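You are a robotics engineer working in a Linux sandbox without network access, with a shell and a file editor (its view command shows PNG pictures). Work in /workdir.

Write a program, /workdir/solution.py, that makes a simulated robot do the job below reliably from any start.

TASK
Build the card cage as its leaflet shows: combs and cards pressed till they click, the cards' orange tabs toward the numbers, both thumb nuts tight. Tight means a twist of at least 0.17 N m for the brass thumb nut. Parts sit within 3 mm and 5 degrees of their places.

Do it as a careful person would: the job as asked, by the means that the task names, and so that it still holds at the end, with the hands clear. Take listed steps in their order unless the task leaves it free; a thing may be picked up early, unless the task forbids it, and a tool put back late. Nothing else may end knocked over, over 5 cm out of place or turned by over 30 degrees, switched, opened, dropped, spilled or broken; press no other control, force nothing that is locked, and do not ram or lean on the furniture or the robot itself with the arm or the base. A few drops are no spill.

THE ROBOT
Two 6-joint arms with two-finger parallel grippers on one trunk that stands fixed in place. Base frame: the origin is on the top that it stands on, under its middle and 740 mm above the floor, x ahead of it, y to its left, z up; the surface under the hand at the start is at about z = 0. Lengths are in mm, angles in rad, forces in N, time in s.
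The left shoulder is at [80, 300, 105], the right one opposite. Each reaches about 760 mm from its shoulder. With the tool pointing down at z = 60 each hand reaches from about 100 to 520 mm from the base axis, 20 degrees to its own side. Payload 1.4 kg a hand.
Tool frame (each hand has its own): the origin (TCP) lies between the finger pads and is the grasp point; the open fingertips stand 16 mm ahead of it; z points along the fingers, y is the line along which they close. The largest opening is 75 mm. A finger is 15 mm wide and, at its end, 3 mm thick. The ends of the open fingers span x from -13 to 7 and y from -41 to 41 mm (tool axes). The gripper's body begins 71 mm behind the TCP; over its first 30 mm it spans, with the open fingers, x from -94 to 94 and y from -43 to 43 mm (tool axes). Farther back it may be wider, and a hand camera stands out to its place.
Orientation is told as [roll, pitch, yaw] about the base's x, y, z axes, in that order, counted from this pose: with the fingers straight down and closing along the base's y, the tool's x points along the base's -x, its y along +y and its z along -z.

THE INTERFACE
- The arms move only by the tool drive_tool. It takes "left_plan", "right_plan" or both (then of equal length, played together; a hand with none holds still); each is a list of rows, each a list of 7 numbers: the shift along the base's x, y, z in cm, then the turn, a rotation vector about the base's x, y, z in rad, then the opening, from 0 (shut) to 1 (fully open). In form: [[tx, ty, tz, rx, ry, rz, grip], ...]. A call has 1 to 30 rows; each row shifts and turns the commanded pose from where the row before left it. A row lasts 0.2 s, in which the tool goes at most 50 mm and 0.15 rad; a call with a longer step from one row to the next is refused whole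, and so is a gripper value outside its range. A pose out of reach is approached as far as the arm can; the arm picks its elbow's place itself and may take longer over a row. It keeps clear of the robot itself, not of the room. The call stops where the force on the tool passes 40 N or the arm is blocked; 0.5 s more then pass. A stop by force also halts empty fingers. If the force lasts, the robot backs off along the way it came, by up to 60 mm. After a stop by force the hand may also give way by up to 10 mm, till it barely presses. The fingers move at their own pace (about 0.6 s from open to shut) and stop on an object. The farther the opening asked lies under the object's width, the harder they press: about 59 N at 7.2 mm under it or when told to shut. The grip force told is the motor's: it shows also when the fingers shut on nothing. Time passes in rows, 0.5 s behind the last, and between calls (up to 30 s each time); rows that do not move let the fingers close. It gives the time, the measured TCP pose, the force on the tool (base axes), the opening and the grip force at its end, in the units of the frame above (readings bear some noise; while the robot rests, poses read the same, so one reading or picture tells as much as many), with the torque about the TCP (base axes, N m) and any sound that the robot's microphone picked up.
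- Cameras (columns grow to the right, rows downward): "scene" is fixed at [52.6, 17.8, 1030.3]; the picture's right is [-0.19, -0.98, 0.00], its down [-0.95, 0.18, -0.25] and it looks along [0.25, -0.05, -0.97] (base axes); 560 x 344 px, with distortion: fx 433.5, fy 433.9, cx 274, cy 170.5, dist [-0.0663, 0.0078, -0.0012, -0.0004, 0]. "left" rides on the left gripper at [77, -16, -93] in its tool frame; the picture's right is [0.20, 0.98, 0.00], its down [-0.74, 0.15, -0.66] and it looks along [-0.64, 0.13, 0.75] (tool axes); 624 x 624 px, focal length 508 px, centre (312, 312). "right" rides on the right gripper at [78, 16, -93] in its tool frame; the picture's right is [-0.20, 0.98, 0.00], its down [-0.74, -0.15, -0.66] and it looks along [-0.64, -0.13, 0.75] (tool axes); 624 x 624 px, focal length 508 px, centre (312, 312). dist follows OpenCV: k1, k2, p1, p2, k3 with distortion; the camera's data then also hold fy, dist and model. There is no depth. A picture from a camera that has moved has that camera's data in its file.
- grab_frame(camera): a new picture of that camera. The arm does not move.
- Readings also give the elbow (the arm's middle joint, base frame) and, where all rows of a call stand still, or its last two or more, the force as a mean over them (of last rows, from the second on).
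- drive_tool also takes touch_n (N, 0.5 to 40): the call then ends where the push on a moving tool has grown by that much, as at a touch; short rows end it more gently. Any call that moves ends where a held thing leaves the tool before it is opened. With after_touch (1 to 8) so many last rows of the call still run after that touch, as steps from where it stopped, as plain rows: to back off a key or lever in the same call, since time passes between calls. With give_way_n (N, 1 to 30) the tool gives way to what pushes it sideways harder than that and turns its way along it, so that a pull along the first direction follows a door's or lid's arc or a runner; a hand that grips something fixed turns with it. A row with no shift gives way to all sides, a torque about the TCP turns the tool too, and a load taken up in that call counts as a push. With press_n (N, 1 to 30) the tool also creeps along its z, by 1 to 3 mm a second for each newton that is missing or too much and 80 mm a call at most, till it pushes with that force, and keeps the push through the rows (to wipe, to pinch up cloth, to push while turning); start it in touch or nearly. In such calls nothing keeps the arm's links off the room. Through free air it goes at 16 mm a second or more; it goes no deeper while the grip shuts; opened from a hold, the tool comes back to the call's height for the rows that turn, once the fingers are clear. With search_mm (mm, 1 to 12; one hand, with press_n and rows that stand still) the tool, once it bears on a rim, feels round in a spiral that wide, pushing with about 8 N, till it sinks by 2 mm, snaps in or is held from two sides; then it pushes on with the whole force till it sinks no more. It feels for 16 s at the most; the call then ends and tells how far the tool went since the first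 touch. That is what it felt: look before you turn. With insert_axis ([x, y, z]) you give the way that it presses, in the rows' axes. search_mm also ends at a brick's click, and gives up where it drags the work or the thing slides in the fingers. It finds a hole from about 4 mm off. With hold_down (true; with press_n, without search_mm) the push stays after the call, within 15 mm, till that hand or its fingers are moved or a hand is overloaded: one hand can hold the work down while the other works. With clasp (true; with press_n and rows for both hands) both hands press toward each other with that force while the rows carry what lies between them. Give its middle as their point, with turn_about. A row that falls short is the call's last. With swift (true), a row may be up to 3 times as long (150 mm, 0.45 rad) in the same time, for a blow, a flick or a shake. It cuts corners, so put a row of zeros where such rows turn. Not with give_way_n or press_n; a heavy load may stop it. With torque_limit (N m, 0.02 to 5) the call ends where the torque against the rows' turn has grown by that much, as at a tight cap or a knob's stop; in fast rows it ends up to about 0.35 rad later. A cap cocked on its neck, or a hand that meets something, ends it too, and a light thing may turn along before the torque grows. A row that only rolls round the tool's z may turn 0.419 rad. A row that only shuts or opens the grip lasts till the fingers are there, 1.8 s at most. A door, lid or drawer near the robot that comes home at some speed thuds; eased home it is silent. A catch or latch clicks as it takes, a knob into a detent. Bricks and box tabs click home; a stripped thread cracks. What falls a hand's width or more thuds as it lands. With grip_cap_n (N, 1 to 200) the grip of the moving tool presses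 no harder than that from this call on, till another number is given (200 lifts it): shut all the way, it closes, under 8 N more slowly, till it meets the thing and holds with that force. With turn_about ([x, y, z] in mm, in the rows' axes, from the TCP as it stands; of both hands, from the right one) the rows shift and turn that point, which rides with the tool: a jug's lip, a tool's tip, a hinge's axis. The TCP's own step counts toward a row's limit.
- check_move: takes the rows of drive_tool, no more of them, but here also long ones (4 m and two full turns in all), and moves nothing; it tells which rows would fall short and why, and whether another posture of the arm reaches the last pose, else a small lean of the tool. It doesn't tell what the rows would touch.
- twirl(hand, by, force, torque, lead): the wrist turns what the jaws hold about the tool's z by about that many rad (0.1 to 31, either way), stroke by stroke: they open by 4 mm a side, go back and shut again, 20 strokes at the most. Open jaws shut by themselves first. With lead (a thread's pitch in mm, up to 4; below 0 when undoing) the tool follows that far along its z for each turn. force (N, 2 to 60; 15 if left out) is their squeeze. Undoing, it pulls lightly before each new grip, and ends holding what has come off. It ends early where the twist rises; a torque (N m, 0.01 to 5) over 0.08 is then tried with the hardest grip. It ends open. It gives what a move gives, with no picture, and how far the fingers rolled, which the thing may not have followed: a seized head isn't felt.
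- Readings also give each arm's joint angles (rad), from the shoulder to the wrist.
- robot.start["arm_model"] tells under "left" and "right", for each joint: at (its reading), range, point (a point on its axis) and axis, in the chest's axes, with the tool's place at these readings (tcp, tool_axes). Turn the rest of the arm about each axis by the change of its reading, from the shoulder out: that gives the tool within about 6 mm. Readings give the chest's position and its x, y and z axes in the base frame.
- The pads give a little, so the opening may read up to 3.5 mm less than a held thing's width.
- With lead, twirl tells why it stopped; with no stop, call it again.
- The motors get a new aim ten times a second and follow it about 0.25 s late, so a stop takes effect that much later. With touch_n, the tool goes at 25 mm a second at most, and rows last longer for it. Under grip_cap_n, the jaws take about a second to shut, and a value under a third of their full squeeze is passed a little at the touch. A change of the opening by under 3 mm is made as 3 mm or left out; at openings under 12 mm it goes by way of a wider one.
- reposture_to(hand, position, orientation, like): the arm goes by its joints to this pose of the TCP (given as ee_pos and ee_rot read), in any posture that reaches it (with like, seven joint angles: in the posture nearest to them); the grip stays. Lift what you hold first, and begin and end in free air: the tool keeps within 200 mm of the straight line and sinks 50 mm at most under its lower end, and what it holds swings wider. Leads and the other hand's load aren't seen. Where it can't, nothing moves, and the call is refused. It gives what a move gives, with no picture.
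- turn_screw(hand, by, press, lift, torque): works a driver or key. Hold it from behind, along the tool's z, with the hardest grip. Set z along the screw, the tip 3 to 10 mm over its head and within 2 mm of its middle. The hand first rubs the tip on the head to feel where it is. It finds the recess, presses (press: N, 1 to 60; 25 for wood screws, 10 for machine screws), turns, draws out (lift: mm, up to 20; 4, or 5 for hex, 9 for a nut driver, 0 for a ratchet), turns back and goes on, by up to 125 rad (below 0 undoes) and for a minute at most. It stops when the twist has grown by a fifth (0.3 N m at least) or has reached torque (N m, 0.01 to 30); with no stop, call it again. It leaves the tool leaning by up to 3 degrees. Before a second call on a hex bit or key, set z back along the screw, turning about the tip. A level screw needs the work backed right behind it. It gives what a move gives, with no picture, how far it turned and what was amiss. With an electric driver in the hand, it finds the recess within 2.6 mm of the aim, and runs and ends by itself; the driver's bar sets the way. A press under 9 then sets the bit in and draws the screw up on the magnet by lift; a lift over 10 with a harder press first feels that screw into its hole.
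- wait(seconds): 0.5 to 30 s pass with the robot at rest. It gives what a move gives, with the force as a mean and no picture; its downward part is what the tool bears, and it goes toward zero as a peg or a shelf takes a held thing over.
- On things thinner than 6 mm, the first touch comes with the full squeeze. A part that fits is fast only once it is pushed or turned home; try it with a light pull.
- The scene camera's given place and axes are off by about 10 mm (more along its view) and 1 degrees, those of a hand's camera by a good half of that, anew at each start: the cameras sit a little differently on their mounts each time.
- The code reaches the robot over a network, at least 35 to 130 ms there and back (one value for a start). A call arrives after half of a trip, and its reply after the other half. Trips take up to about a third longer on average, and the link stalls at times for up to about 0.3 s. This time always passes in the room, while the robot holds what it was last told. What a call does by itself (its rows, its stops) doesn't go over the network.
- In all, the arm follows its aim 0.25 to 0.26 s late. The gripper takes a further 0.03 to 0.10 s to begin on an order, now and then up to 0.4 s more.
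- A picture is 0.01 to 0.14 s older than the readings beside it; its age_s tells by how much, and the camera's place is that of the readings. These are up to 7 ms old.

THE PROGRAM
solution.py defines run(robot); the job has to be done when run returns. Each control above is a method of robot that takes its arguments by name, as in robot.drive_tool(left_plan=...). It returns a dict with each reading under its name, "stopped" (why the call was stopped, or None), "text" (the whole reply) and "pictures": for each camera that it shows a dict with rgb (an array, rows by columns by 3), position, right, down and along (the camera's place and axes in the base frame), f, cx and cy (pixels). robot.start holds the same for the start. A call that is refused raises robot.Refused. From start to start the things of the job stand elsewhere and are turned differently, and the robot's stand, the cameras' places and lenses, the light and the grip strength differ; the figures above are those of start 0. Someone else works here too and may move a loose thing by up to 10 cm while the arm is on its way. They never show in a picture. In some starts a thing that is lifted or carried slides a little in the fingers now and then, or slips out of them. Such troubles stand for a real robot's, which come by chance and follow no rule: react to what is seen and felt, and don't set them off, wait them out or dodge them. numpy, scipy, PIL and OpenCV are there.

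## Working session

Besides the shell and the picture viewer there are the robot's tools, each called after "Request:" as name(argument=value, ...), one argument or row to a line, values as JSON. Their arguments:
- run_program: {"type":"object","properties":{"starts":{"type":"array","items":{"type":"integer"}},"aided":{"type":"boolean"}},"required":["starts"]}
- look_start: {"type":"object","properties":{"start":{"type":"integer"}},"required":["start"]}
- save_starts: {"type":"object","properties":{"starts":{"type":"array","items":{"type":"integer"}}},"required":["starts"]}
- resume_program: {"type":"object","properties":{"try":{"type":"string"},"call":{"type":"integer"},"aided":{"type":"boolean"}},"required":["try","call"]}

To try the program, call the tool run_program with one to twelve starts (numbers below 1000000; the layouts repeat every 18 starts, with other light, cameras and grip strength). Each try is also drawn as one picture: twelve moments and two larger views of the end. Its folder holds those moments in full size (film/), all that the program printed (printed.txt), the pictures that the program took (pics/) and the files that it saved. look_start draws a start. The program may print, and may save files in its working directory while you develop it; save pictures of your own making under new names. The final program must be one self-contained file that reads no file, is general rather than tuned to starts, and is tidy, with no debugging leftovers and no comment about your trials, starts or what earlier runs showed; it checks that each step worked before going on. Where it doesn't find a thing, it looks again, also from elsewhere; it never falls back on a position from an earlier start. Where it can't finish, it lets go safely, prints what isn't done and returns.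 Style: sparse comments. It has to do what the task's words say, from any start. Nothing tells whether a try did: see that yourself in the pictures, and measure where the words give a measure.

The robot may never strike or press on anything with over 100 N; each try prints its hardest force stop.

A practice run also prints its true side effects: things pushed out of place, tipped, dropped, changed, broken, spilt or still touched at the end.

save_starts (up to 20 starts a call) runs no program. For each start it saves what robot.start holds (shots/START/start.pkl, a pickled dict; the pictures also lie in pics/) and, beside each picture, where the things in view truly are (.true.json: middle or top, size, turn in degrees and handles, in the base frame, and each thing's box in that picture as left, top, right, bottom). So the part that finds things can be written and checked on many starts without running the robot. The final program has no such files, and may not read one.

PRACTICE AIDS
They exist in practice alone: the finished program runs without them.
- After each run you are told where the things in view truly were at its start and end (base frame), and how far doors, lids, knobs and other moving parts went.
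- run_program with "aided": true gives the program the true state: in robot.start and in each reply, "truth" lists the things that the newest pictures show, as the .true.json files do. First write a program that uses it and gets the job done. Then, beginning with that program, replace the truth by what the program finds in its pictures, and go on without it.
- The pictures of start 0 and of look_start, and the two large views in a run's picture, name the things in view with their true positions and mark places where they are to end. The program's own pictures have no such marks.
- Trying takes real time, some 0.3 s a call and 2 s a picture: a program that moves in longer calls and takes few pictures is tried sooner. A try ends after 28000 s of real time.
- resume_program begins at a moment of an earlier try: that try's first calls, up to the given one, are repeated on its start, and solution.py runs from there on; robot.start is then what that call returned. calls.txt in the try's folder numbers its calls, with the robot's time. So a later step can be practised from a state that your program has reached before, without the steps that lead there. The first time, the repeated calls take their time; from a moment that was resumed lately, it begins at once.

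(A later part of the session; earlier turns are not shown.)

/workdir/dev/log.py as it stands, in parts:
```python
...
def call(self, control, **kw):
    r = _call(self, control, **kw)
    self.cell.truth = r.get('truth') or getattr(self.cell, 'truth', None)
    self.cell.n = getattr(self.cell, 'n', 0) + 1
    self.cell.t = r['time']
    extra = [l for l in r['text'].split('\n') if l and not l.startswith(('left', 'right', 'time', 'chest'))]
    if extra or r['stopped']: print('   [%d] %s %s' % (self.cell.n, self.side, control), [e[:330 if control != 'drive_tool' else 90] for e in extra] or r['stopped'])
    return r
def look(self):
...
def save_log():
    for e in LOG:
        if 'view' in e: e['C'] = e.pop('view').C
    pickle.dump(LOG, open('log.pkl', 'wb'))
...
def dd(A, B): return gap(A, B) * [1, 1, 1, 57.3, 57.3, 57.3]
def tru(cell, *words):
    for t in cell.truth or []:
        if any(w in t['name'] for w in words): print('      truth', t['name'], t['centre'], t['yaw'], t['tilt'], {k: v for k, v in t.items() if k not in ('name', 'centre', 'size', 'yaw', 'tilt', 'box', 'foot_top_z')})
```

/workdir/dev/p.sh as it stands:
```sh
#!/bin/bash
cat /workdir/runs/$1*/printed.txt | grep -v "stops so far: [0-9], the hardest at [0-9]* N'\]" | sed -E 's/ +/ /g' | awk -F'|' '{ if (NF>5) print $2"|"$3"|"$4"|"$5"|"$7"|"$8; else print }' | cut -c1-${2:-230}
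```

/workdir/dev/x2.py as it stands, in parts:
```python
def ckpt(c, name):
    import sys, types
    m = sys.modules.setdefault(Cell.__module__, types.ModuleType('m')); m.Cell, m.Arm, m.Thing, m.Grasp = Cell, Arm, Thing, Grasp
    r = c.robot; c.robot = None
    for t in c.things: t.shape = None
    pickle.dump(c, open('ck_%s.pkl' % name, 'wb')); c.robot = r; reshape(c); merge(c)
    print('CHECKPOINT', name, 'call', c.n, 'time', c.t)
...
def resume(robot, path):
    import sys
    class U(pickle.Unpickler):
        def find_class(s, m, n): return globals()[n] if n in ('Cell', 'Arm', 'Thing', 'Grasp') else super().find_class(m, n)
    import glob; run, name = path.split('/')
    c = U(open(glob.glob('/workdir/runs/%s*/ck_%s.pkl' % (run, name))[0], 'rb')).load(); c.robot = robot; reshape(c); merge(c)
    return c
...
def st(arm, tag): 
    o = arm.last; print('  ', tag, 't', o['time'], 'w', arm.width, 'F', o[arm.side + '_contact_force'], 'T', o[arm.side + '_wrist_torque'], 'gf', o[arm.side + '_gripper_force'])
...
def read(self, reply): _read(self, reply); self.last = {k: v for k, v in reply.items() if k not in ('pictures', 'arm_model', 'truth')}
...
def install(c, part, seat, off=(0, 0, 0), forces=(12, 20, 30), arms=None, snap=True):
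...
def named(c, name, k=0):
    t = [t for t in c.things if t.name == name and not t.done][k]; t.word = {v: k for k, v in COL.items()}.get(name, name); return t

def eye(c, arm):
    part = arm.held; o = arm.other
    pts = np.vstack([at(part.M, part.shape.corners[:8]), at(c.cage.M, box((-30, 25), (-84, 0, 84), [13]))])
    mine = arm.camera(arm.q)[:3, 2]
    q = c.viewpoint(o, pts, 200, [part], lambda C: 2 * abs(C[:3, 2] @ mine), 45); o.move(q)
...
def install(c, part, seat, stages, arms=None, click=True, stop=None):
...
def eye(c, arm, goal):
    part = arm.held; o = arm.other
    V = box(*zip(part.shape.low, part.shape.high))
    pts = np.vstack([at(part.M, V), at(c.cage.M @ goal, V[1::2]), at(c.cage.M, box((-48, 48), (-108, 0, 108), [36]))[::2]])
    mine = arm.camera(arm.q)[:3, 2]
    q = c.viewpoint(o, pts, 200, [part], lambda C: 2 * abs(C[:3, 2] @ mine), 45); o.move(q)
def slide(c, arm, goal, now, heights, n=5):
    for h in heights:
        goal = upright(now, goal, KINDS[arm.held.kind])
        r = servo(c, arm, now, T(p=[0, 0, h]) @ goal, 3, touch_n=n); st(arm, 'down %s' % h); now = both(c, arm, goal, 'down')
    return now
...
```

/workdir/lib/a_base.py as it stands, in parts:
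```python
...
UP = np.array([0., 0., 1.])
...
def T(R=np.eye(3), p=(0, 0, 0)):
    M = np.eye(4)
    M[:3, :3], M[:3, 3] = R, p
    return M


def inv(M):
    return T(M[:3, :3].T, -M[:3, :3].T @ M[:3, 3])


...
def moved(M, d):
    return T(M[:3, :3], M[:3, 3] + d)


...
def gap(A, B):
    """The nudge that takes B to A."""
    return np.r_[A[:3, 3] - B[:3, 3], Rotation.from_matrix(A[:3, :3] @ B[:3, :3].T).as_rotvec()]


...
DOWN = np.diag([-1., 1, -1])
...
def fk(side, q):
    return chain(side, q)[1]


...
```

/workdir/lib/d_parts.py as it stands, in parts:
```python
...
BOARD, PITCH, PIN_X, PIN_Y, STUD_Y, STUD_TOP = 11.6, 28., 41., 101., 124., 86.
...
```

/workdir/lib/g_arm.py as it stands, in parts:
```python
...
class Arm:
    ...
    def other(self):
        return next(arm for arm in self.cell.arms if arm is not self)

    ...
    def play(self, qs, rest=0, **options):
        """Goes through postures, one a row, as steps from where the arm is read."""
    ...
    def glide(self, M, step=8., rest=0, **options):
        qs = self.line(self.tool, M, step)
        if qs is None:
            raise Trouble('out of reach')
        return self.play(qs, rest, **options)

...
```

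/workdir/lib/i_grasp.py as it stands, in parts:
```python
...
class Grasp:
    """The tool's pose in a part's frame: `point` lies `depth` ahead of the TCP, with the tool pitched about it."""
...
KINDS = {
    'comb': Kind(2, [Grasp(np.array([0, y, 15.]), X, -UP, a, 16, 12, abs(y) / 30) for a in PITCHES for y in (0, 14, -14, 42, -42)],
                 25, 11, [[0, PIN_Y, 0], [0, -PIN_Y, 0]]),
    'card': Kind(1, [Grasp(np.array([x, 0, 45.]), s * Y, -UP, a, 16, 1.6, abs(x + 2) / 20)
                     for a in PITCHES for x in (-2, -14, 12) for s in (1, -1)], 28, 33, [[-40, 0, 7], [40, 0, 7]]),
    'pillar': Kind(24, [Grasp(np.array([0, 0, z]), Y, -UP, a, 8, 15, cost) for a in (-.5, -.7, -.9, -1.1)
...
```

```bash
cd /workdir && dev/p.sh 015 170 | grep -vE "^ (see|part in|err|at grasp|before|lifted)|303.0, -325"
```

```text
 | 0 | None | (103, 231) | 40/40 [-1.11 -0.06 90.56 0.18 0.4 0.55] | 48/86 [-1.13 0.47 91.31 0.5 0.49 0.55]
 truth spacer pillar [418.0, -233.0, 138.0] -89.0 1 {}
 down 78 t 487.0 w 14.2 F [2.4, 0.5, -0.3] T [-0.02, -0.01, -0.01] gf 58.7
 down | 2 | None | (105, 232) | 40/40 [-1.12 0.69 76.87 0.28 0.34 0.06] | 47/86 [-1.09 0.57 76.57 0.15 0.28 0.07]
 truth spacer pillar [418.0, -234.0, 123.0] -90.0 1 {}
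 down 60 t 489.1 w 14.2 F [0.9, 0.7, -0.1] T [0.03, 0.04, -0.02] gf 59.1
 down | 4 | None | (104, 231) | 38/38 [-0.77 0.51 61.74 -0.18 -0.2 0.04] | 39/83 [-0.76 0.57 61.76 -0.13 -0.22 0.04]
 truth spacer pillar [418.0, -234.0, 108.0] -90.0 0 {}
 down 30 t 492.2 w 14.2 F [-0.8, 1.3, 0.3] T [-0.01, 0.0, -0.01] gf 59.1
 down | 6 | None | (99, 233) | 19/20 [-0.76 -1.05 30.25 0.24 0.22 -0.25] | 41/66 [ 0.54 -1.4 29.7 0.04 -2.43 -0.2 ]
 truth spacer pillar [418.0, -234.0, 77.0] -89.0 1 {}
 [454] right drive_tool ['stops so far: 1, the hardest at 49 N', 'stopped in row 4 (right hand): the force on the tool changed by as much as was asked; the ']
 down -4 t 493.9 w 14.2 F [-2.2, 0.6, -3.6] T [-0.04, -0.22, 0.0] gf 58.9
 down | 8 | None | (101, 233) | 11/12 [ 0.37 -0.44 22.67 0.04 -2.03 0.1 ] | 40/58 [ 0.85 -0.55 22.61 -0.03 -2.83 0.11]
 truth spacer pillar [418.0, -234.0, 69.0] -89.0 1 {}
 opened t 495.2 w 30.2 F [-0.8, -0.5, -0.2] T [0.02, 0.0, -0.01] gf 0.1
 final [ 0.79 -0.54 0.05 -0.02 -2.84 0.56]
 truth spacer pillar [418.0, -234.0, 46.0] -82.0 0 {}
CHECKPOINT endpillar459 call 459 time 497.0
repress right [[ 0.34 0. -0.94]
 [-7.49 0. 62.26]]
 shut t 516.5 w 0.5 F [-1.7, -1.1, 0.4] T [0.04, 0.04, -0.06] gf 58.8
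 press 12 {} t 518.2 w 0.5 F [-1.7, 0.2, 10.9] T [-0.06, -0.08, -0.01] gf 58.7
 press 18 {} t 520.0 w 0.5 F [-3.3, -0.8, 17.0] T [-0.08, -0.12, -0.12] gf 58.4
 press 24 {} t 521.7 w 0.5 F [-5.9, -2.1, 24.4] T [-0.05, -0.27, -0.18] gf 59.4
 press 30 {} t 523.5 w 0.8 F [-5.8, -0.3, 27.5] T [-0.14, -0.31, -0.29] gf 59.2
 press 2 {} t 525.6 w 0.5 F [-3.4, -1.3, 2.7] T [0.07, -0.13, -0.17] gf 59.1
 opened t 526.6 w 13.5 F [0.0, -0.5, 0.2] T [-0.01, 0.0, 0.0] gf 0.1
 final [-0.08 -0.66 3.6 0.1 -0.38 0.27]
 truth processor card [418.0, -55.0, 54.0] -90.0 2 {}
CHECKPOINT endblack479 call 479 time 528.3
repress right [[ 0.2 0. -0.98]
 [-5.18 0. 61.97]]
 shut t 540.9 w 0.5 F [-1.1, 0.0, -0.1] T [0.02, -0.01, -0.02] gf 58.7
 press 12 {} t 542.7 w 0.5 F [0.7, 0.3, 13.1] T [-0.06, -0.05, -0.01] gf 58.8
 press 18 {} t 544.4 w 0.5 F [2.0, 0.4, 19.1] T [-0.02, 0.39, 0.01] gf 59.0
 press 2 {} t 546.7 w 0.5 F [-1.4, -0.9, 6.8] T [-0.01, -0.04, 0.01] gf 58.2
 opened t 547.6 w 13.5 F [-0.4, -0.4, 1.2] T [0.0, 0.0, -0.01] gf 0.1
 final [ 0.13 -0.51 0.52 0.05 -0.24 0.24]
 truth sound card [417.0, -167.0, 50.0] -90.0 2 {}
CHECKPOINT endyellow496 call 496 time 549.4
plan pillar right cost 0.28 [-3.84 0. 49.02] [ 0.48 0. -0.88] clear 4.99396477524115 12.113724143550082 24 [-0.12 -0.34 0.87 0.59 0.07 -0.12] [ 0.69 0.54 -0.14 0.72 0.06 
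 shut t 559.4 w 14.2 F [-0.4, -0.9, 2.7] T [-0.04, 0.02, 0.06] gf 58.8
 hover | 18 | None | (321, 546) | 16/46 [ -1.3 -0.18 101.16 0.35 0.34 -0.13] | 55/97 [ -0.92 -0.38 102.08 0.29 -0.06 -0.14]
 truth spacer pillar [418.0, -234.0, 46.0] -82.0 0 {}
 truth spacer pillar [417.0, 14.0, 148.0] -45.0 1 {}
CHECKPOINT hoverpillar511 call 511 time 568.8
 stage 90.0 | 20 | None | (339, 526) | 26/44 [-0.55 -0.01 89.11 0.08 0.48 -0.06] | 65/93 [-0.12 -0.54 90.36 0.03 0.14 -0.1 ]
 truth spacer pillar [418.0, -234.0, 46.0] -82.0 0 {}
 truth spacer pillar [418.0, 14.0, 136.0] -45.0 1 {}
CHECKPOINT lowpillar514 call 514 time 570.8
 down 78 t 572.8 w 14.2 F [1.6, 1.2, -0.2] T [-0.01, 0.01, -0.01] gf 58.5
 down | 22 | None | (315, 487) | 36/41 [-0.03 0.55 74.16 -0.17 0.88 0.05] | 71/91 [ 0.54 -0.22 75.31 -0.31 0.5 0.02]
 truth spacer pillar [418.0, -234.0, 46.0] -82.0 0 {}
 truth spacer pillar [419.0, 15.0, 120.0] -45.0 1 {}
 down 40 t 576.1 w 14.2 F [0.9, 1.2, -0.2] T [-0.03, 0.02, 0.02] gf 58.1
 down | 24 | None | (198, 299) | 15/40 [-0.76 0.58 39.34 -0.39 0.72 0.07] | 55/89 [-0.29 0.25 40.05 -0.24 0.12 0.06]
 truth spacer pillar [418.0, -234.0, 46.0] -82.0 0 {}
 truth spacer pillar [418.0, 14.0, 85.0] -45.0 1 {}
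 [521] right drive_tool ['stops so far: 1, the hardest at 49 N', 'stopped in row 15 (right hand): the force on the tool changed by as much as was asked; the']
 down -4 t 580.2 w 14.2 F [-1.4, -1.1, -0.1] T [-0.01, 0.0, -0.01] gf 58.8
 down | 26 | None | (151, 284) | 19/33 [-0.46 0.53 0.48 0.2 -0.27 -0.11] | 56/75 [-0.24 0.1 1.04 0.12 -0.22 -0.12]
 truth spacer pillar [418.0, -234.0, 46.0] -82.0 0 {}
 truth spacer pillar [418.0, 14.0, 47.0] -45.0 1 {}
 opened t 581.5 w 30.2 F [0.3, 1.5, 0.1] T [-0.01, 0.03, 0.01] gf 0.1
 final [-0.19 0.15 -0.06 -0.02 -0.21 44.78]
 truth spacer pillar [418.0, 13.0, 46.0] -45.0 0 {}
CHECKPOINT endpillar526 call 526 time 583.3
plan bar right cost 1.17 [ 0. -14.51 18.46] [ 0. -0.34 -0.94] clear 5.61070039317293 10.332122111770342 24 [ 0.85 -0.06 0.71 0.7 0.24 -0.7 ] [ 0.47 0.52 -0.31 1.25 0.32 -
 shut t 600.4 w 19.2 F [-0.8, -1.4, -0.7] T [0.0, 0.01, 0.0] gf 59.3
 hover | 32 | None | (368, 728) | 106/186 [-1.66 -3.64 35.48 -0.71 0.99 -0.55] | 141/259 [-2.81 -3.76 36.04 -0.56 1.05 -0.21]
 truth locking bar [414.0, -119.0, 123.0] -91.0 1 {}
CHECKPOINT hoverbar543 call 543 time 608.4
 stage 21 | 34 | None | (368, 670) | 77/189 [-0.56 -1.38 21.11 -1.08 1.06 -1.68] | 126/268 [-0.28 -4.14 20.9 -0.4 1.21 -0.41]
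 truth locking bar [418.0, -115.0, 107.0] -91.0 0 {}
 stage 21 | 36 | None | (365, 682) | 106/189 [ 0.33 -0.93 20.66 0.35 0.21 0.18] | 128/265 [ 0.62 -1.02 20.52 0.41 0.07 0.28]
 truth locking bar [418.0, -111.0, 107.0] -90.0 2 {}
 stage 21 | 38 | None | (361, 683) | 98/190 [-0.22 0.29 21. 0.21 0.12 0.18] | 128/270 [ 0.29 0.09 20.76 0.45 -0.09 0.57]
 truth locking bar [418.0, -110.0, 107.0] -90.0 2 {}
 stage 21 | 40 | None | (358, 689) | 99/190 [ 0.12 1.53 23.23 0.01 0.01 -0.49] | 141/268 [-0.75 1.62 23.61 0.01 0.32 -0.45]
 truth locking bar [418.0, -108.0, 109.0] -91.0 2 {}
 stage 21 | 42 | None | (355, 672) | 79/192 [-1.41 0.35 18.76 -0.27 0.56 -0.12] | 115/270 [-0.85 0.38 18.51 -0.33 0.35 -0.31]
 truth locking bar [416.0, -109.0, 105.0] -90.0 2 {}
 stage 21 | 44 | None | (363, 688) | 108/191 [ 1.48 0.13 21.37 -0.25 0.1 -0.16] | 139/269 [ 2.13 -0.07 21.05 -0.01 -0.21 0.22]
 truth locking bar [419.0, -110.0, 108.0] -90.0 2 {}
 stage 21 | 46 | None | (359, 687) | 110/190 [-0.33 -0.71 21.64 -0.29 0.04 -0.11] | 137/266 [-0.12 -0.96 21.56 0.01 -0.13 0.38]
 truth locking bar [417.0, -111.0, 108.0] -90.0 2 {}
 stage 21 | 48 | None | (357, 688) | 96/189 [ 0.11 -0.07 22.82 -0.11 0.16 -0.3 ] | 125/266 [ 0.24 -0.43 22.7 0.1 0.09 0.2 ]
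 truth locking bar [418.0, -110.0, 109.0] -90.0 2 {}
CHECKPOINT lowbar567 call 567 time 619.5
 down 10 t 621.5 w 19.2 F [2.3, 0.2, 0.1] T [0.03, 0.06, 0.07] gf 58.5
 down | 50 | None | (351, 633) | 69/170 [ 0.17 -0.33 8.16 -0.18 0.11 0.11] | 117/246 [-0.43 -0.13 8.46 -0.29 0.16 -0.17]
 truth locking bar [418.0, -110.0, 94.0] -90.0 2 {}
 [571] right drive_tool ['stops so far: 1, the hardest at 49 N', 'stopped in row 5 (right hand): the force on the tool changed by as much as was asked; the ']
 down -4 t 623.5 w 19.2 F [0.6, -0.2, 0.5] T [0.04, 0.01, 0.03] gf 59.2
 down | 52 | None | (342, 601) | 75/160 [ 0.08 0.15 3.01 0.33 -0.27 0.19] | 112/230 [-0.49 0.29 3.27 0.2 -0.14 -0.06]
 truth locking bar [418.0, -110.0, 89.0] -90.0 3 {}
 opened t 624.8 w 32.2 F [0.5, 0.2, 0.1] T [0.01, 0.02, 0.01] gf 0.0
 final [-0.43 0.26 -0.02 0.2 -0.14 -0.06]
 truth locking bar [418.0, -110.0, 88.0] -90.0 2 {}
CHECKPOINT endbar576 call 576 time 626.6
```

```bash
cd /workdir && sed -n 468,480p runs/015_start0/calls.txt; cat > dev/x1.py <<'E'
def run(robot):
    c = resume(robot, '015/endblack479'); arm = c.arms[1]
    for a in c.arms: a.read(robot.start)
    st(arm, 'start'); M0 = arm.reading
    for k in range(9):
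        o = arm.glide(moved(arm.tool, -1.2 * UP + [-.4, 0, 0]), 1, rest=3); st(arm, k); print('     ', dd(arm.reading, M0), o.get('heard'))
        if o.get('heard') or o['stopped']: break
    o = arm.play([], rest=8, press_n=2, insert_axis=[0, 0, -1.]); st(arm, 'eased')
    v = arm.look(); tru(c, 'processor')
E
./mk dev/log.py dev/x0.py dev/x2.py dev/x1.py;  python3 dev/sh.py 015 2 780 33 34 35 54
```

```text
468 514.0 s drive_tool
469 514.8 s drive_tool
470 515.5 s drive_tool
471 516.5 s drive_tool
472 518.2 s drive_tool
473 520.0 s drive_tool
474 521.7 s drive_tool
475 523.5 s drive_tool
476 525.6 s drive_tool
477 526.6 s drive_tool
478 528.3 s drive_tool
479 528.4 s grab_frame
480 531.4 s drive_tool
```

Request:
resume_program(
  try="015_start0",
  call=475,
  aided=true,
)

```text
start 0: the program ran to its end; ended at 540 s after 11 calls; force stops 0; side effects: cage card2 is still touched; picture: runs/016_start0/film.png
truly, at the start (base frame, mm): spacer pillar middle [303.0, -270.0, 38.0], turned -90.0 degrees; spacer pillar middle [303.0, -325.0, 38.0], turned -90.0 degrees; locking bar middle [217.0, -104.0, 13.0], turned -90.0 degrees; guide comb middle [302.0, -95.0, 18.0], turned -85.0 degrees; guide comb middle [262.0, -112.0, 18.0], turned -90.0 degrees; power card middle [418.0, -391.0, 37.0], turned -90.0 degrees; processor card middle [418.0, 79.0, 37.0], turned -90.0 degrees; memory card middle [418.0, 169.0, 37.0], turned -90.0 degrees; memory card middle [418.0, -301.0, 37.0], turned -90.0 degrees; video card middle [288.0, 89.0, 37.0], turned -90.0 degrees; sound card middle [418.0, 124.0, 37.0], turned -90.0 degrees; port card middle [418.0, -346.0, 37.0], turned -90.0 degrees; brass thumb nut middle [240.0, -363.0, 7.0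], turned 34.0 degrees; brass thumb nut middle [137.0, -63.0, 7.0], turned 86.0 degrees; scrap tray middle [398.0, 315.0, 11.0], turned -90.0 degrees; cooling fan middle [374.0, 530.0, 62.0], turned -90.0 degrees
truly, at the end (base frame, mm): spacer pillar middle [418.0, -234.0, 46.0], turned -82.0 degrees; spacer pillar middle [303.0, -325.0, 38.0], turned -90.0 degrees; locking bar middle [217.0, -104.0, 13.0], turned -90.0 degrees; guide comb middle [459.0, -110.0, 30.0], turned -90.0 degrees; guide comb middle [377.0, -110.0, 30.0], turned -90.0 degrees; power card middle [418.0, -27.0, 49.0], turned -90.0 degrees; processor card middle [417.0, -55.0, 53.0], turned -90.0 degrees; memory card middle [418.0, -83.0, 49.0], turned -90.0 degrees; memory card middle [418.0, -111.0, 49.0], turned -90.0 degrees; video card middle [419.0, -139.0, 49.0], turned -90.0 degrees; sound card middle [418.0, -167.0, 53.0], turned -90.0 degrees; port card middle [419.0, -195.0, 49.0], turned -90.0 degrees; brass thumb nut middle [137.0, -63.0, 7.0], turned 86.0 degrees; leaflet middle [583.0, -101.0, 133.0], turned -93.0 degrees; scrap tray middle [398.0, 315.0, 11.0], turned -90.0 degrees; cooling fan middle [374.0, 530.0, 62.0], turned -90.0 degrees
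   start t 523.5 w 0.8 F [-6.4, -1.5, 26.8] T [-0.12, -0.33, -0.24] gf 59.5
   [480] right drive_tool ['stops so far: 1, the hardest at 49 N']
   0 t 525.3 w 13.8 F [-0.1, 0.5, 0.7] T [-0.04, -0.02, -0.02] gf 0.1
      [  2.1    0.7  -15.5   -0.29   0.51  -0.09] None
   [481] right drive_tool ['stops so far: 1, the hardest at 49 N']
   1 t 526.9 w 13.8 F [0.5, 1.2, 0.3] T [0.0, 0.02, -0.04] gf 0.0
      [  2.2    0.6  -16.7   -0.18   0.4   -0.05] None
   [482] right drive_tool ['stops so far: 1, the hardest at 49 N']
   2 t 528.4 w 13.8 F [0.0, -0.8, 0.8] T [-0.02, -0.01, 0.0] gf 0.0
      [  2.5    1.6  -16.9   -0.23   0.34  -0.07] None
   [483] right drive_tool ['stops so far: 1, the hardest at 49 N']
   3 t 530.0 w 13.8 F [-0.1, -0.7, -1.2] T [-0.02, 0.02, -0.03] gf 0.0
      [  1.7    1.1  -18.5   -0.23   0.39  -0.07] None
   [484] right drive_tool ['stops so far: 1, the hardest at 49 N']
   4 t 531.5 w 13.8 F [0.0, 0.7, 0.2] T [-0.01, -0.04, 0.02] gf 0.1
      [  1.4    1.9  -19.3   -0.18   0.45   0.12] None
   [485] right drive_tool ['stops so far: 1, the hardest at 49 N']
   5 t 533.1 w 13.8 F [-0.3, 0.8, 0.9] T [-0.04, 0.02, -0.03] gf 0.2
      [  1.2    1.1  -21.7   -0.18   0.45   0.06] None
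   [486] right drive_tool ['stops so far: 1, the hardest at 49 N']
   6 t 534.6 w 13.8 F [0.4, -0.6, 0.3] T [-0.02, 0.02, 0.0] gf 0.2
      [  0.4    1.1  -22.6   -0.29   0.51   0.03] None
   [487] right drive_tool ['stops so far: 1, the hardest at 49 N']
   7 t 536.2 w 13.8 F [-0.4, -0.4, 0.6] T [-0.04, -0.03, -0.01] gf 0.0
      [  0.4    1.8  -23.3   -0.18   0.4    0.12] None
   [488] right drive_tool ['stops so far: 1, the hardest at 49 N']
   8 t 537.7 w 13.8 F [0.5, -0.1, 0.8] T [0.01, 0.02, 0.06] gf 0.1
      [  0.     1.4  -25.1   -0.18   0.51   0.12] None
   [489] right drive_tool ['stops so far: 1, the hardest at 49 N']
   eased t 539.9 w 13.5 F [0.0, -0.1, 1.4] T [-0.06, 0.01, 0.02] gf 0.0
      truth processor card [417.0, -55.0, 53.0] -90.0 3 {}
```

View /workdir/tmp/a.png

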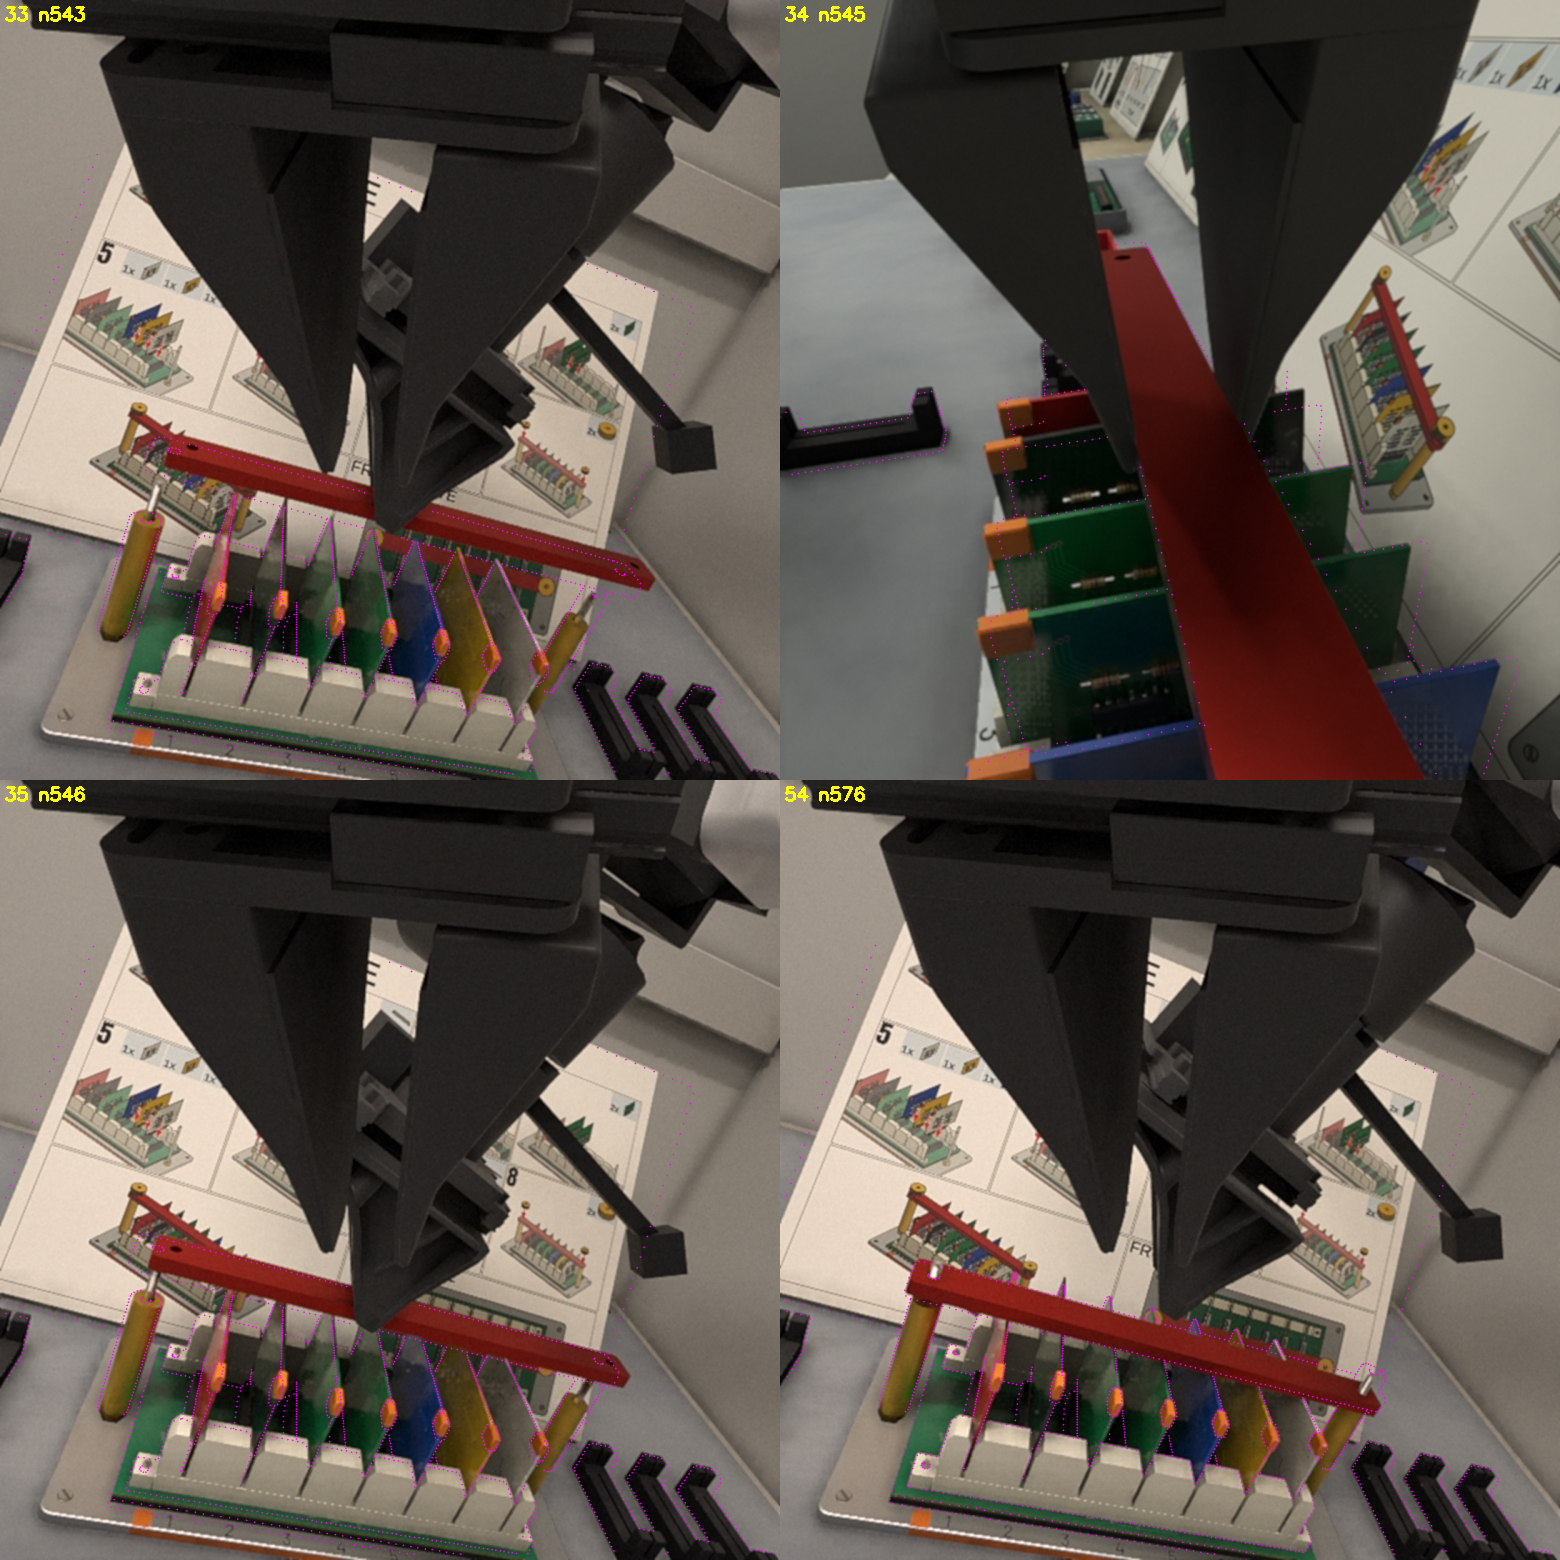

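```bash
cd /workdir && cat > dev/x1.py <<'E'
STIFF = np.array([110., 150, 110, 13, 9, 9])
def jac(arm):
    M = fk(arm.side, arm.q); return np.array([gap(fk(arm.side, arm.q + 1e-5 * e), M) / 1e-5 for e in np.eye(6)]).T * np.r_[[1e-3] * 3, 1, 1, 1][:, None]
def run(robot):
    c = resume(robot, '015/endblack479'); arm = c.arms[1]; arm.grip = 0
    for a in c.arms: a.read(robot.start)
    st(arm, 'start'); M0 = arm.reading; v = arm.look(); tru(c, 'processor')
    for n in (27, 27, 29, 31, 33, 35, 37):
        F = n * UP; r = np.array([0, 0, -.06])
        w = np.r_[F, np.cross(r, F)] - np.r_[arm.last['right_contact_force'], arm.last['right_wrist_torque']]
        dq = -(jac(arm).T @ w) / STIFF * .5
        o = arm.play([arm.q + dq * k / 3 for k in (1, 2, 3)], rest=3); st(arm, n); print('     ', dd(arm.reading, M0), dq, o.get('heard'))
        v = arm.look(); tru(c, 'processor')
        if o.get('heard') or o['stopped']: break
    o = arm.play([], rest=8, press_n=2, insert_axis=[0, 0, -1.]); st(arm, 'eased')
    v = arm.look(); tru(c, 'processor'); save_log()
E
sed -i "s/'time', 'chest'/'time', 'chest', 'stops so far'/" dev/log.py; sed -i 's/grep -v "stops so far[^|]*|//' dev/p.sh
./mk dev/log.py dev/x0.py dev/x2.py dev/x1.py
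```

```text
(no output)
```

Request:
resume_program(
  try="015_start0",
  call=475,
  aided=true,
)

```text
start 0: the program ran to its end; ended at 533 s after 11 calls; force stops 0; side effects: cage card1 is still touched; picture: runs/017_start0/film.png
truly, at the start (base frame, mm): spacer pillar middle [303.0, -270.0, 38.0], turned -90.0 degrees; spacer pillar middle [303.0, -325.0, 38.0], turned -90.0 degrees; locking bar middle [217.0, -104.0, 13.0], turned -90.0 degrees; guide comb middle [302.0, -95.0, 18.0], turned -85.0 degrees; guide comb middle [262.0, -112.0, 18.0], turned -90.0 degrees; power card middle [418.0, -391.0, 37.0], turned -90.0 degrees; processor card middle [418.0, 79.0, 37.0], turned -90.0 degrees; memory card middle [418.0, 169.0, 37.0], turned -90.0 degrees; memory card middle [418.0, -301.0, 37.0], turned -90.0 degrees; video card middle [288.0, 89.0, 37.0], turned -90.0 degrees; sound card middle [418.0, 124.0, 37.0], turned -90.0 degrees; port card middle [418.0, -346.0, 37.0], turned -90.0 degrees; brass thumb nut middle [240.0, -363.0, 7.0], turned 34.0 degrees; brass thumb nut middle [137.0, -63.0, 7.0], turned 86.0 degrees; scrap tray middle [398.0, 315.0, 11.0], turned -90.0 degrees; cooling fan middle [374.0, 530.0, 62.0], turned -90.0 degrees
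truly, at the end (base frame, mm): spacer pillar middle [418.0, -234.0, 46.0], turned -82.0 degrees; locking bar middle [217.0, -104.0, 13.0], turned -90.0 degrees; guide comb middle [459.0, -110.0, 30.0], turned -90.0 degrees; guide comb middle [377.0, -110.0, 30.0], turned -90.0 degrees; power card middle [418.0, -27.0, 49.0], turned -90.0 degrees; processor card middle [418.0, -55.0, 49.0], turned -90.0 degrees; memory card middle [418.0, -83.0, 49.0], turned -90.0 degrees; memory card middle [418.0, -111.0, 49.0], turned -90.0 degrees; video card middle [419.0, -139.0, 49.0], turned -90.0 degrees; sound card middle [418.0, -167.0, 53.0], turned -90.0 degrees; brass thumb nut middle [137.0, -63.0, 7.0], turned 86.0 degrees; steel thumb nut middle [374.0, 474.0, 76.0], turned -90.0 degrees; leaflet middle [583.0, -101.0, 133.0], turned -93.0 degrees; scrap tray middle [398.0, 315.0, 11.0], turned -90.0 degrees; cooling fan middle [374.0, 530.0, 62.0], turned -90.0 degrees; heat sink middle [374.0, 530.0, 47.0], turned -90.0 degrees
   start t 523.5 w 0.8 F [-6.4, -1.5, 26.8] T [-0.12, -0.33, -0.24] gf 59.5
      truth processor card [417.0, -55.0, 53.0] -90.0 3 {}
   27 t 525.4 w 0.5 F [-5.7, -0.9, 27.7] T [-0.02, -0.44, -0.1] gf 59.0
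      [-1.   -0.2  -0.8  -0.49  0.1  -0.04] [0.   0.   0.01 0.05 0.   0.01] None
      truth processor card [417.0, -55.0, 53.0] -89.0 3 {}
   27 t 527.2 w 0.5 F [-3.4, -0.7, 28.4] T [-0.01, -0.53, -0.03] gf 58.9
      [-2.3  -0.1  -1.6  -0.54 -0.19 -0.  ] [ 0.   -0.    0.    0.03  0.01  0.  ] None
      truth processor card [417.0, -55.0, 53.0] -89.0 4 {}
   29 t 529.0 w 0.5 F [-1.3, -0.5, 24.8] T [0.04, 0.18, 0.04] gf 58.8
      [-2.7  -0.1  -3.9  -0.88  0.09  0.01] [ 0.   -0.    0.    0.01 -0.    0.  ] None
      truth processor card [417.0, -55.0, 50.0] -90.0 3 {}
   [487] right drive_tool ['heard: snap']
   31 t 530.9 w 0.5 F [1.2, -0.9, 34.0] T [-0.02, 0.31, -0.01] gf 59.4
      [-4.2   0.3  -5.3  -0.95  0.6   0.28] [ 0.    0.01  0.01  0.02  0.01 -0.  ] snap
      truth processor card [417.0, -55.0, 50.0] -90.0 2 {}
   eased t 533.1 w 0.5 F [4.6, 2.8, 5.3] T [0.07, -0.3, 0.01] gf 59.0
      truth processor card [418.0, -55.0, 49.0] -90.0 1 {}
```

```bash
cd /workdir
cat > dev/x1.py <<'E'
def run(robot):
    try:
        c = resume(robot, '015/endbar576')
        KINDS['nut'].grasps = [Grasp(np.array([0, 0, 3.5]), Y, -UP, 0, 16, 24.8)]; KINDS['nut'].entry = 10
        part = named(c, 'nut'); part.word = 'brass'
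        arm, goal, now = install(c, part, T(p=[0, -STUD_Y, 77]), [(13, 1)], stop=True)
        now = slide(c, arm, goal, now, (0,), 3); ckpt(c, 'nuton')
        for k in range(3):
            r = arm.call('twirl', hand=arm.side, by=6.3, lead=.8, force=15); st(arm, 'twirl'); print(arm.q, dd(inv(c.cage.M) @ arm.tool, T(DOWN)))
            v = arm.other.look(); tru(c, 'brass')
    finally: save_log()
E
./mk dev/log.py dev/x0.py dev/x2.py dev/x1.py
```

```text
(no output)
```

Request:
resume_program(
  try="015_start0",
  call=576,
  aided=true,
)

```text
start 0: the program ran to its end; ended at 756 s after 32 calls; force stops 0; side effects: none; picture: runs/018_start0/film.png
truly, at the start (base frame, mm): spacer pillar middle [303.0, -270.0, 38.0], turned -90.0 degrees; spacer pillar middle [303.0, -325.0, 38.0], turned -90.0 degrees; locking bar middle [217.0, -104.0, 13.0], turned -90.0 degrees; guide comb middle [302.0, -95.0, 18.0], turned -85.0 degrees; guide comb middle [262.0, -112.0, 18.0], turned -90.0 degrees; power card middle [418.0, -391.0, 37.0], turned -90.0 degrees; processor card middle [418.0, 79.0, 37.0], turned -90.0 degrees; memory card middle [418.0, 169.0, 37.0], turned -90.0 degrees; memory card middle [418.0, -301.0, 37.0], turned -90.0 degrees; video card middle [288.0, 89.0, 37.0], turned -90.0 degrees; sound card middle [418.0, 124.0, 37.0], turned -90.0 degrees; port card middle [418.0, -346.0, 37.0], turned -90.0 degrees; brass thumb nut middle [240.0, -363.0, 7.0], turned 34.0 degrees; brass thumb nut middle [137.0, -63.0, 7.0], turned 86.0 degrees; scrap tray middle [398.0, 315.0, 11.0], turned -90.0 degrees; cooling fan middle [374.0, 530.0, 62.0], turned -90.0 degrees
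truly, at the end (base frame, mm): spacer pillar middle [418.0, -234.0, 46.0], turned -82.0 degrees; spacer pillar middle [418.0, 13.0, 46.0], turned -45.0 degrees; locking bar middle [418.0, -110.0, 88.0], turned -90.0 degrees; guide comb middle [459.0, -110.0, 30.0], turned -90.0 degrees; guide comb middle [377.0, -110.0, 30.0], turned -90.0 degrees; power card middle [418.0, -27.0, 49.0], turned -90.0 degrees; processor card middle [418.0, -55.0, 54.0], turned -90.0 degrees; memory card middle [418.0, -83.0, 49.0], turned -90.0 degrees; memory card middle [418.0, -111.0, 49.0], turned -90.0 degrees; video card middle [419.0, -139.0, 49.0], turned -90.0 degrees; sound card middle [417.0, -167.0, 50.0], turned -90.0 degrees; port card middle [419.0, -195.0, 49.0], turned -90.0 degrees; brass thumb nut middle [418.0, -234.0, 97.0], turned -29.0 degrees; brass thumb nut middle [137.0, -63.0, 7.0], turned 86.0 degrees; leaflet middle [583.0, -101.0, 133.0], turned -93.0 degrees
 | (255, 595) | 24/36 [-2.37  0.64 27.15 -0.44 -0.12  0.44] | 6/17 [-2.6  -0.23 27.32 -0.99  0.06  0.42] | 30/54 [-2.59  0.22 26.67 -0.42 -0.13  0.43]
      truth brass thumb nut [415.0, -234.0, 124.0] -45.0 0 {}
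      truth brass thumb nut [137.0, -63.0, 7.0] 86.0 0 {}
CHECKPOINT hovernut593 call 593 time 653.4
  both | stage 13 | 5 | None | (249, 577) | 27/42 [ 1.14 -0.38 11.66  0.45  0.15 -0.29] | 3/18 [ 0.79  0.18  9.63  0.28  0.31 -0.32] | 26/58 [ 1.16 -0.25 11.78  0.6   0.22 -0.29]
      truth brass thumb nut [418.0, -234.0, 109.0] -45.0 0 {}
      truth brass thumb nut [137.0, -63.0, 7.0] 86.0 0 {}
  both | stage 13 | 7 | (63, 153) | None | 28/41 [-0.24  0.68 13.93  0.35 -0.16  0.17] | 2/20 [-0.29  1.52 12.36  0.44 -0.03  0.16] | 27/59 [-0.25  0.6  13.84  0.4  -0.14  0.18]
      truth brass thumb nut [417.0, -234.0, 110.0] -45.0 0 {}
      truth brass thumb nut [137.0, -63.0, 7.0] 86.0 0 {}
CHECKPOINT lownut599 call 599 time 656.4
   [600] right drive_tool ['stopped in row 5 (right hand): the force on the tool changed by as much as was asked; the ']
   down 0 t 658.7 w 23.5 F [-0.5, 0.1, 0.5] T [0.05, 0.07, 0.0] gf 58.7
  both | down | 9 | None | (240, 580) | 22/31 [ 0.76  1.43  2.78  0.9  -0.62  0.18] | 0/9 [ 0.63  1.13  2.53  0.45 -0.32  0.16] | 22/40 [ 0.74  1.42  2.77  0.91 -0.61  0.18]
      truth brass thumb nut [418.0, -234.0, 100.0] -45.0 0 {}
      truth brass thumb nut [137.0, -63.0, 7.0] 86.0 0 {}
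CHECKPOINT nuton call 602 time 658.7
   [603] right twirl ['fingers rolled: 6.301', 'strokes: 4']
   twirl t 695.6 w 38.0 F [-1.8, -0.1, 0.2] T [0.01, -0.01, 0.01] gf 0.0
[ 0.28  0.49 -0.29  1.42 -0.01 -1.05] [  -0.85 -123.98   98.15   -1.29    0.54   75.72]
      truth brass thumb nut [418.0, -234.0, 99.0] -42.0 0 {}
      truth brass thumb nut [137.0, -63.0, 7.0] 86.0 0 {}
   [605] right twirl ['fingers rolled: 6.301', 'strokes: 4']
   twirl t 725.5 w 37.8 F [-1.8, -0.2, -1.2] T [-0.03, 0.02, 0.02] gf 0.1
[ 0.28  0.5  -0.31  1.44 -0.01 -1.05] [  -0.07 -122.65   99.38   -1.16    0.79   75.71]
      truth brass thumb nut [418.0, -234.0, 98.0] -35.0 0 {}
      truth brass thumb nut [137.0, -63.0, 7.0] 86.0 0 {}
   [607] right twirl ['fingers rolled: 6.301', 'strokes: 4']
   twirl t 756.2 w 37.5 F [-1.4, -0.5, -1.6] T [0.02, 0.02, 0.04] gf 0.1
[ 0.29  0.49 -0.29  1.42 -0.01 -1.06] [  -0.27 -122.73   98.66   -1.43    0.61   76.23]
      truth brass thumb nut [418.0, -234.0, 97.0] -29.0 0 {}
      truth brass thumb nut [137.0, -63.0, 7.0] 86.0 0 {}
```

```bash
cd /workdir && dev/p.sh 018 400 | grep -v "137.0, -63"; RAW=1 python3 dev/sh.py 018 3 520 1 2 3 4 -4 -1
```

```text
plan nut right cost 1.14 [ 0. 0. 19.5] [ 0. 0. -1.] clear 6.283458495589922 3.369811320754717 24 [-0.34 -0.01 0.71 0.92 0.01 0.1 ] [ 0.06 0.34 -0.07 1.35 0.01 1.88]
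 see 0 cage None nut 43 58 [ 0.04 -2.4 -1. -0.01 0.06 0.07] sd [0.47 0.39 0.93 0.54 0.55 2.27]
 see 1 cage None nut 43 58 [ 0.62 -0.03 0.07 -0.01 0.01 0.08] sd [0.41 0.32 0.66 0.28 0.28 1.14]
 at grasp [ 0.2 -0.43 0.67 0.04 0.05 0.07]
 before t 641.2 w 49.2 F [1.0, -0.9, 0.5] T [0.03, 0.04, 0.0] gf 0.0
 shut t 642.3 w 23.5 F [-0.4, 0.2, -0.8] T [0.02, 0.02, -0.02] gf 59.0
 at grasp [-0.21 -0.74 0.43 0.01 0.25 -0.04]
 lifted t 644.1 w 23.5 F [0.9, -0.7, -0.9] T [-0.02, 0.0, 0.02] gf 58.6
 see 2 cage None nut 21 41 [-0.01 -0.02 0.15 0.14 0.58 0.01] sd [0.67 0.6 0.9 0.93 1.21 0.85]
 part in tool [ 0.06 0.76 19.77] tool in part [-0.07 -0.78 19.77] [0. 1. 0.] [ 0.01 0. -1. ]
 hover | 3 | (64, 150) | (255, 595) | 6/17 [-2.6 -0.23 27.32 -0.99 0.06 0.42] | 30/54 [-2.59 0.22 26.67 -0.42 -0.13 0.43]
 truth brass thumb nut [415.0, -234.0, 124.0] -45.0 0 {}
CHECKPOINT hovernut593 call 593 time 653.4
 stage 13 | 5 | None | (249, 577) | 3/18 [ 0.79 0.18 9.63 0.28 0.31 -0.32] | 26/58 [ 1.16 -0.25 11.78 0.6 0.22 -0.29]
 truth brass thumb nut [418.0, -234.0, 109.0] -45.0 0 {}
 stage 13 | 7 | (63, 153) | None | 2/20 [-0.29 1.52 12.36 0.44 -0.03 0.16] | 27/59 [-0.25 0.6 13.84 0.4 -0.14 0.18]
 truth brass thumb nut [417.0, -234.0, 110.0] -45.0 0 {}
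CHECKPOINT lownut599 call 599 time 656.4
 [600] right drive_tool ['stopped in row 5 (right hand): the force on the tool changed by as much as was asked; the ']
 down 0 t 658.7 w 23.5 F [-0.5, 0.1, 0.5] T [0.05, 0.07, 0.0] gf 58.7
 down | 9 | None | (240, 580) | 0/9 [ 0.63 1.13 2.53 0.45 -0.32 0.16] | 22/40 [ 0.74 1.42 2.77 0.91 -0.61 0.18]
 truth brass thumb nut [418.0, -234.0, 100.0] -45.0 0 {}
CHECKPOINT nuton call 602 time 658.7
 [603] right twirl ['fingers rolled: 6.301', 'strokes: 4']
 twirl t 695.6 w 38.0 F [-1.8, -0.1, 0.2] T [0.01, -0.01, 0.01] gf 0.0
[ 0.28 0.49 -0.29 1.42 -0.01 -1.05] [ -0.85 -123.98 98.15 -1.29 0.54 75.72]
 truth brass thumb nut [418.0, -234.0, 99.0] -42.0 0 {}
 [605] right twirl ['fingers rolled: 6.301', 'strokes: 4']
 twirl t 725.5 w 37.8 F [-1.8, -0.2, -1.2] T [-0.03, 0.02, 0.02] gf 0.1
[ 0.28 0.5 -0.31 1.44 -0.01 -1.05] [ -0.07 -122.65 99.38 -1.16 0.79 75.71]
 truth brass thumb nut [418.0, -234.0, 98.0] -35.0 0 {}
 [607] right twirl ['fingers rolled: 6.301', 'strokes: 4']
 twirl t 756.2 w 37.5 F [-1.4, -0.5, -1.6] T [0.02, 0.02, 0.04] gf 0.1
[ 0.29 0.49 -0.29 1.42 -0.01 -1.06] [ -0.27 -122.73 98.66 -1.43 0.61 76.23]
 truth brass thumb nut [418.0, -234.0, 97.0] -29.0 0 {}
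```

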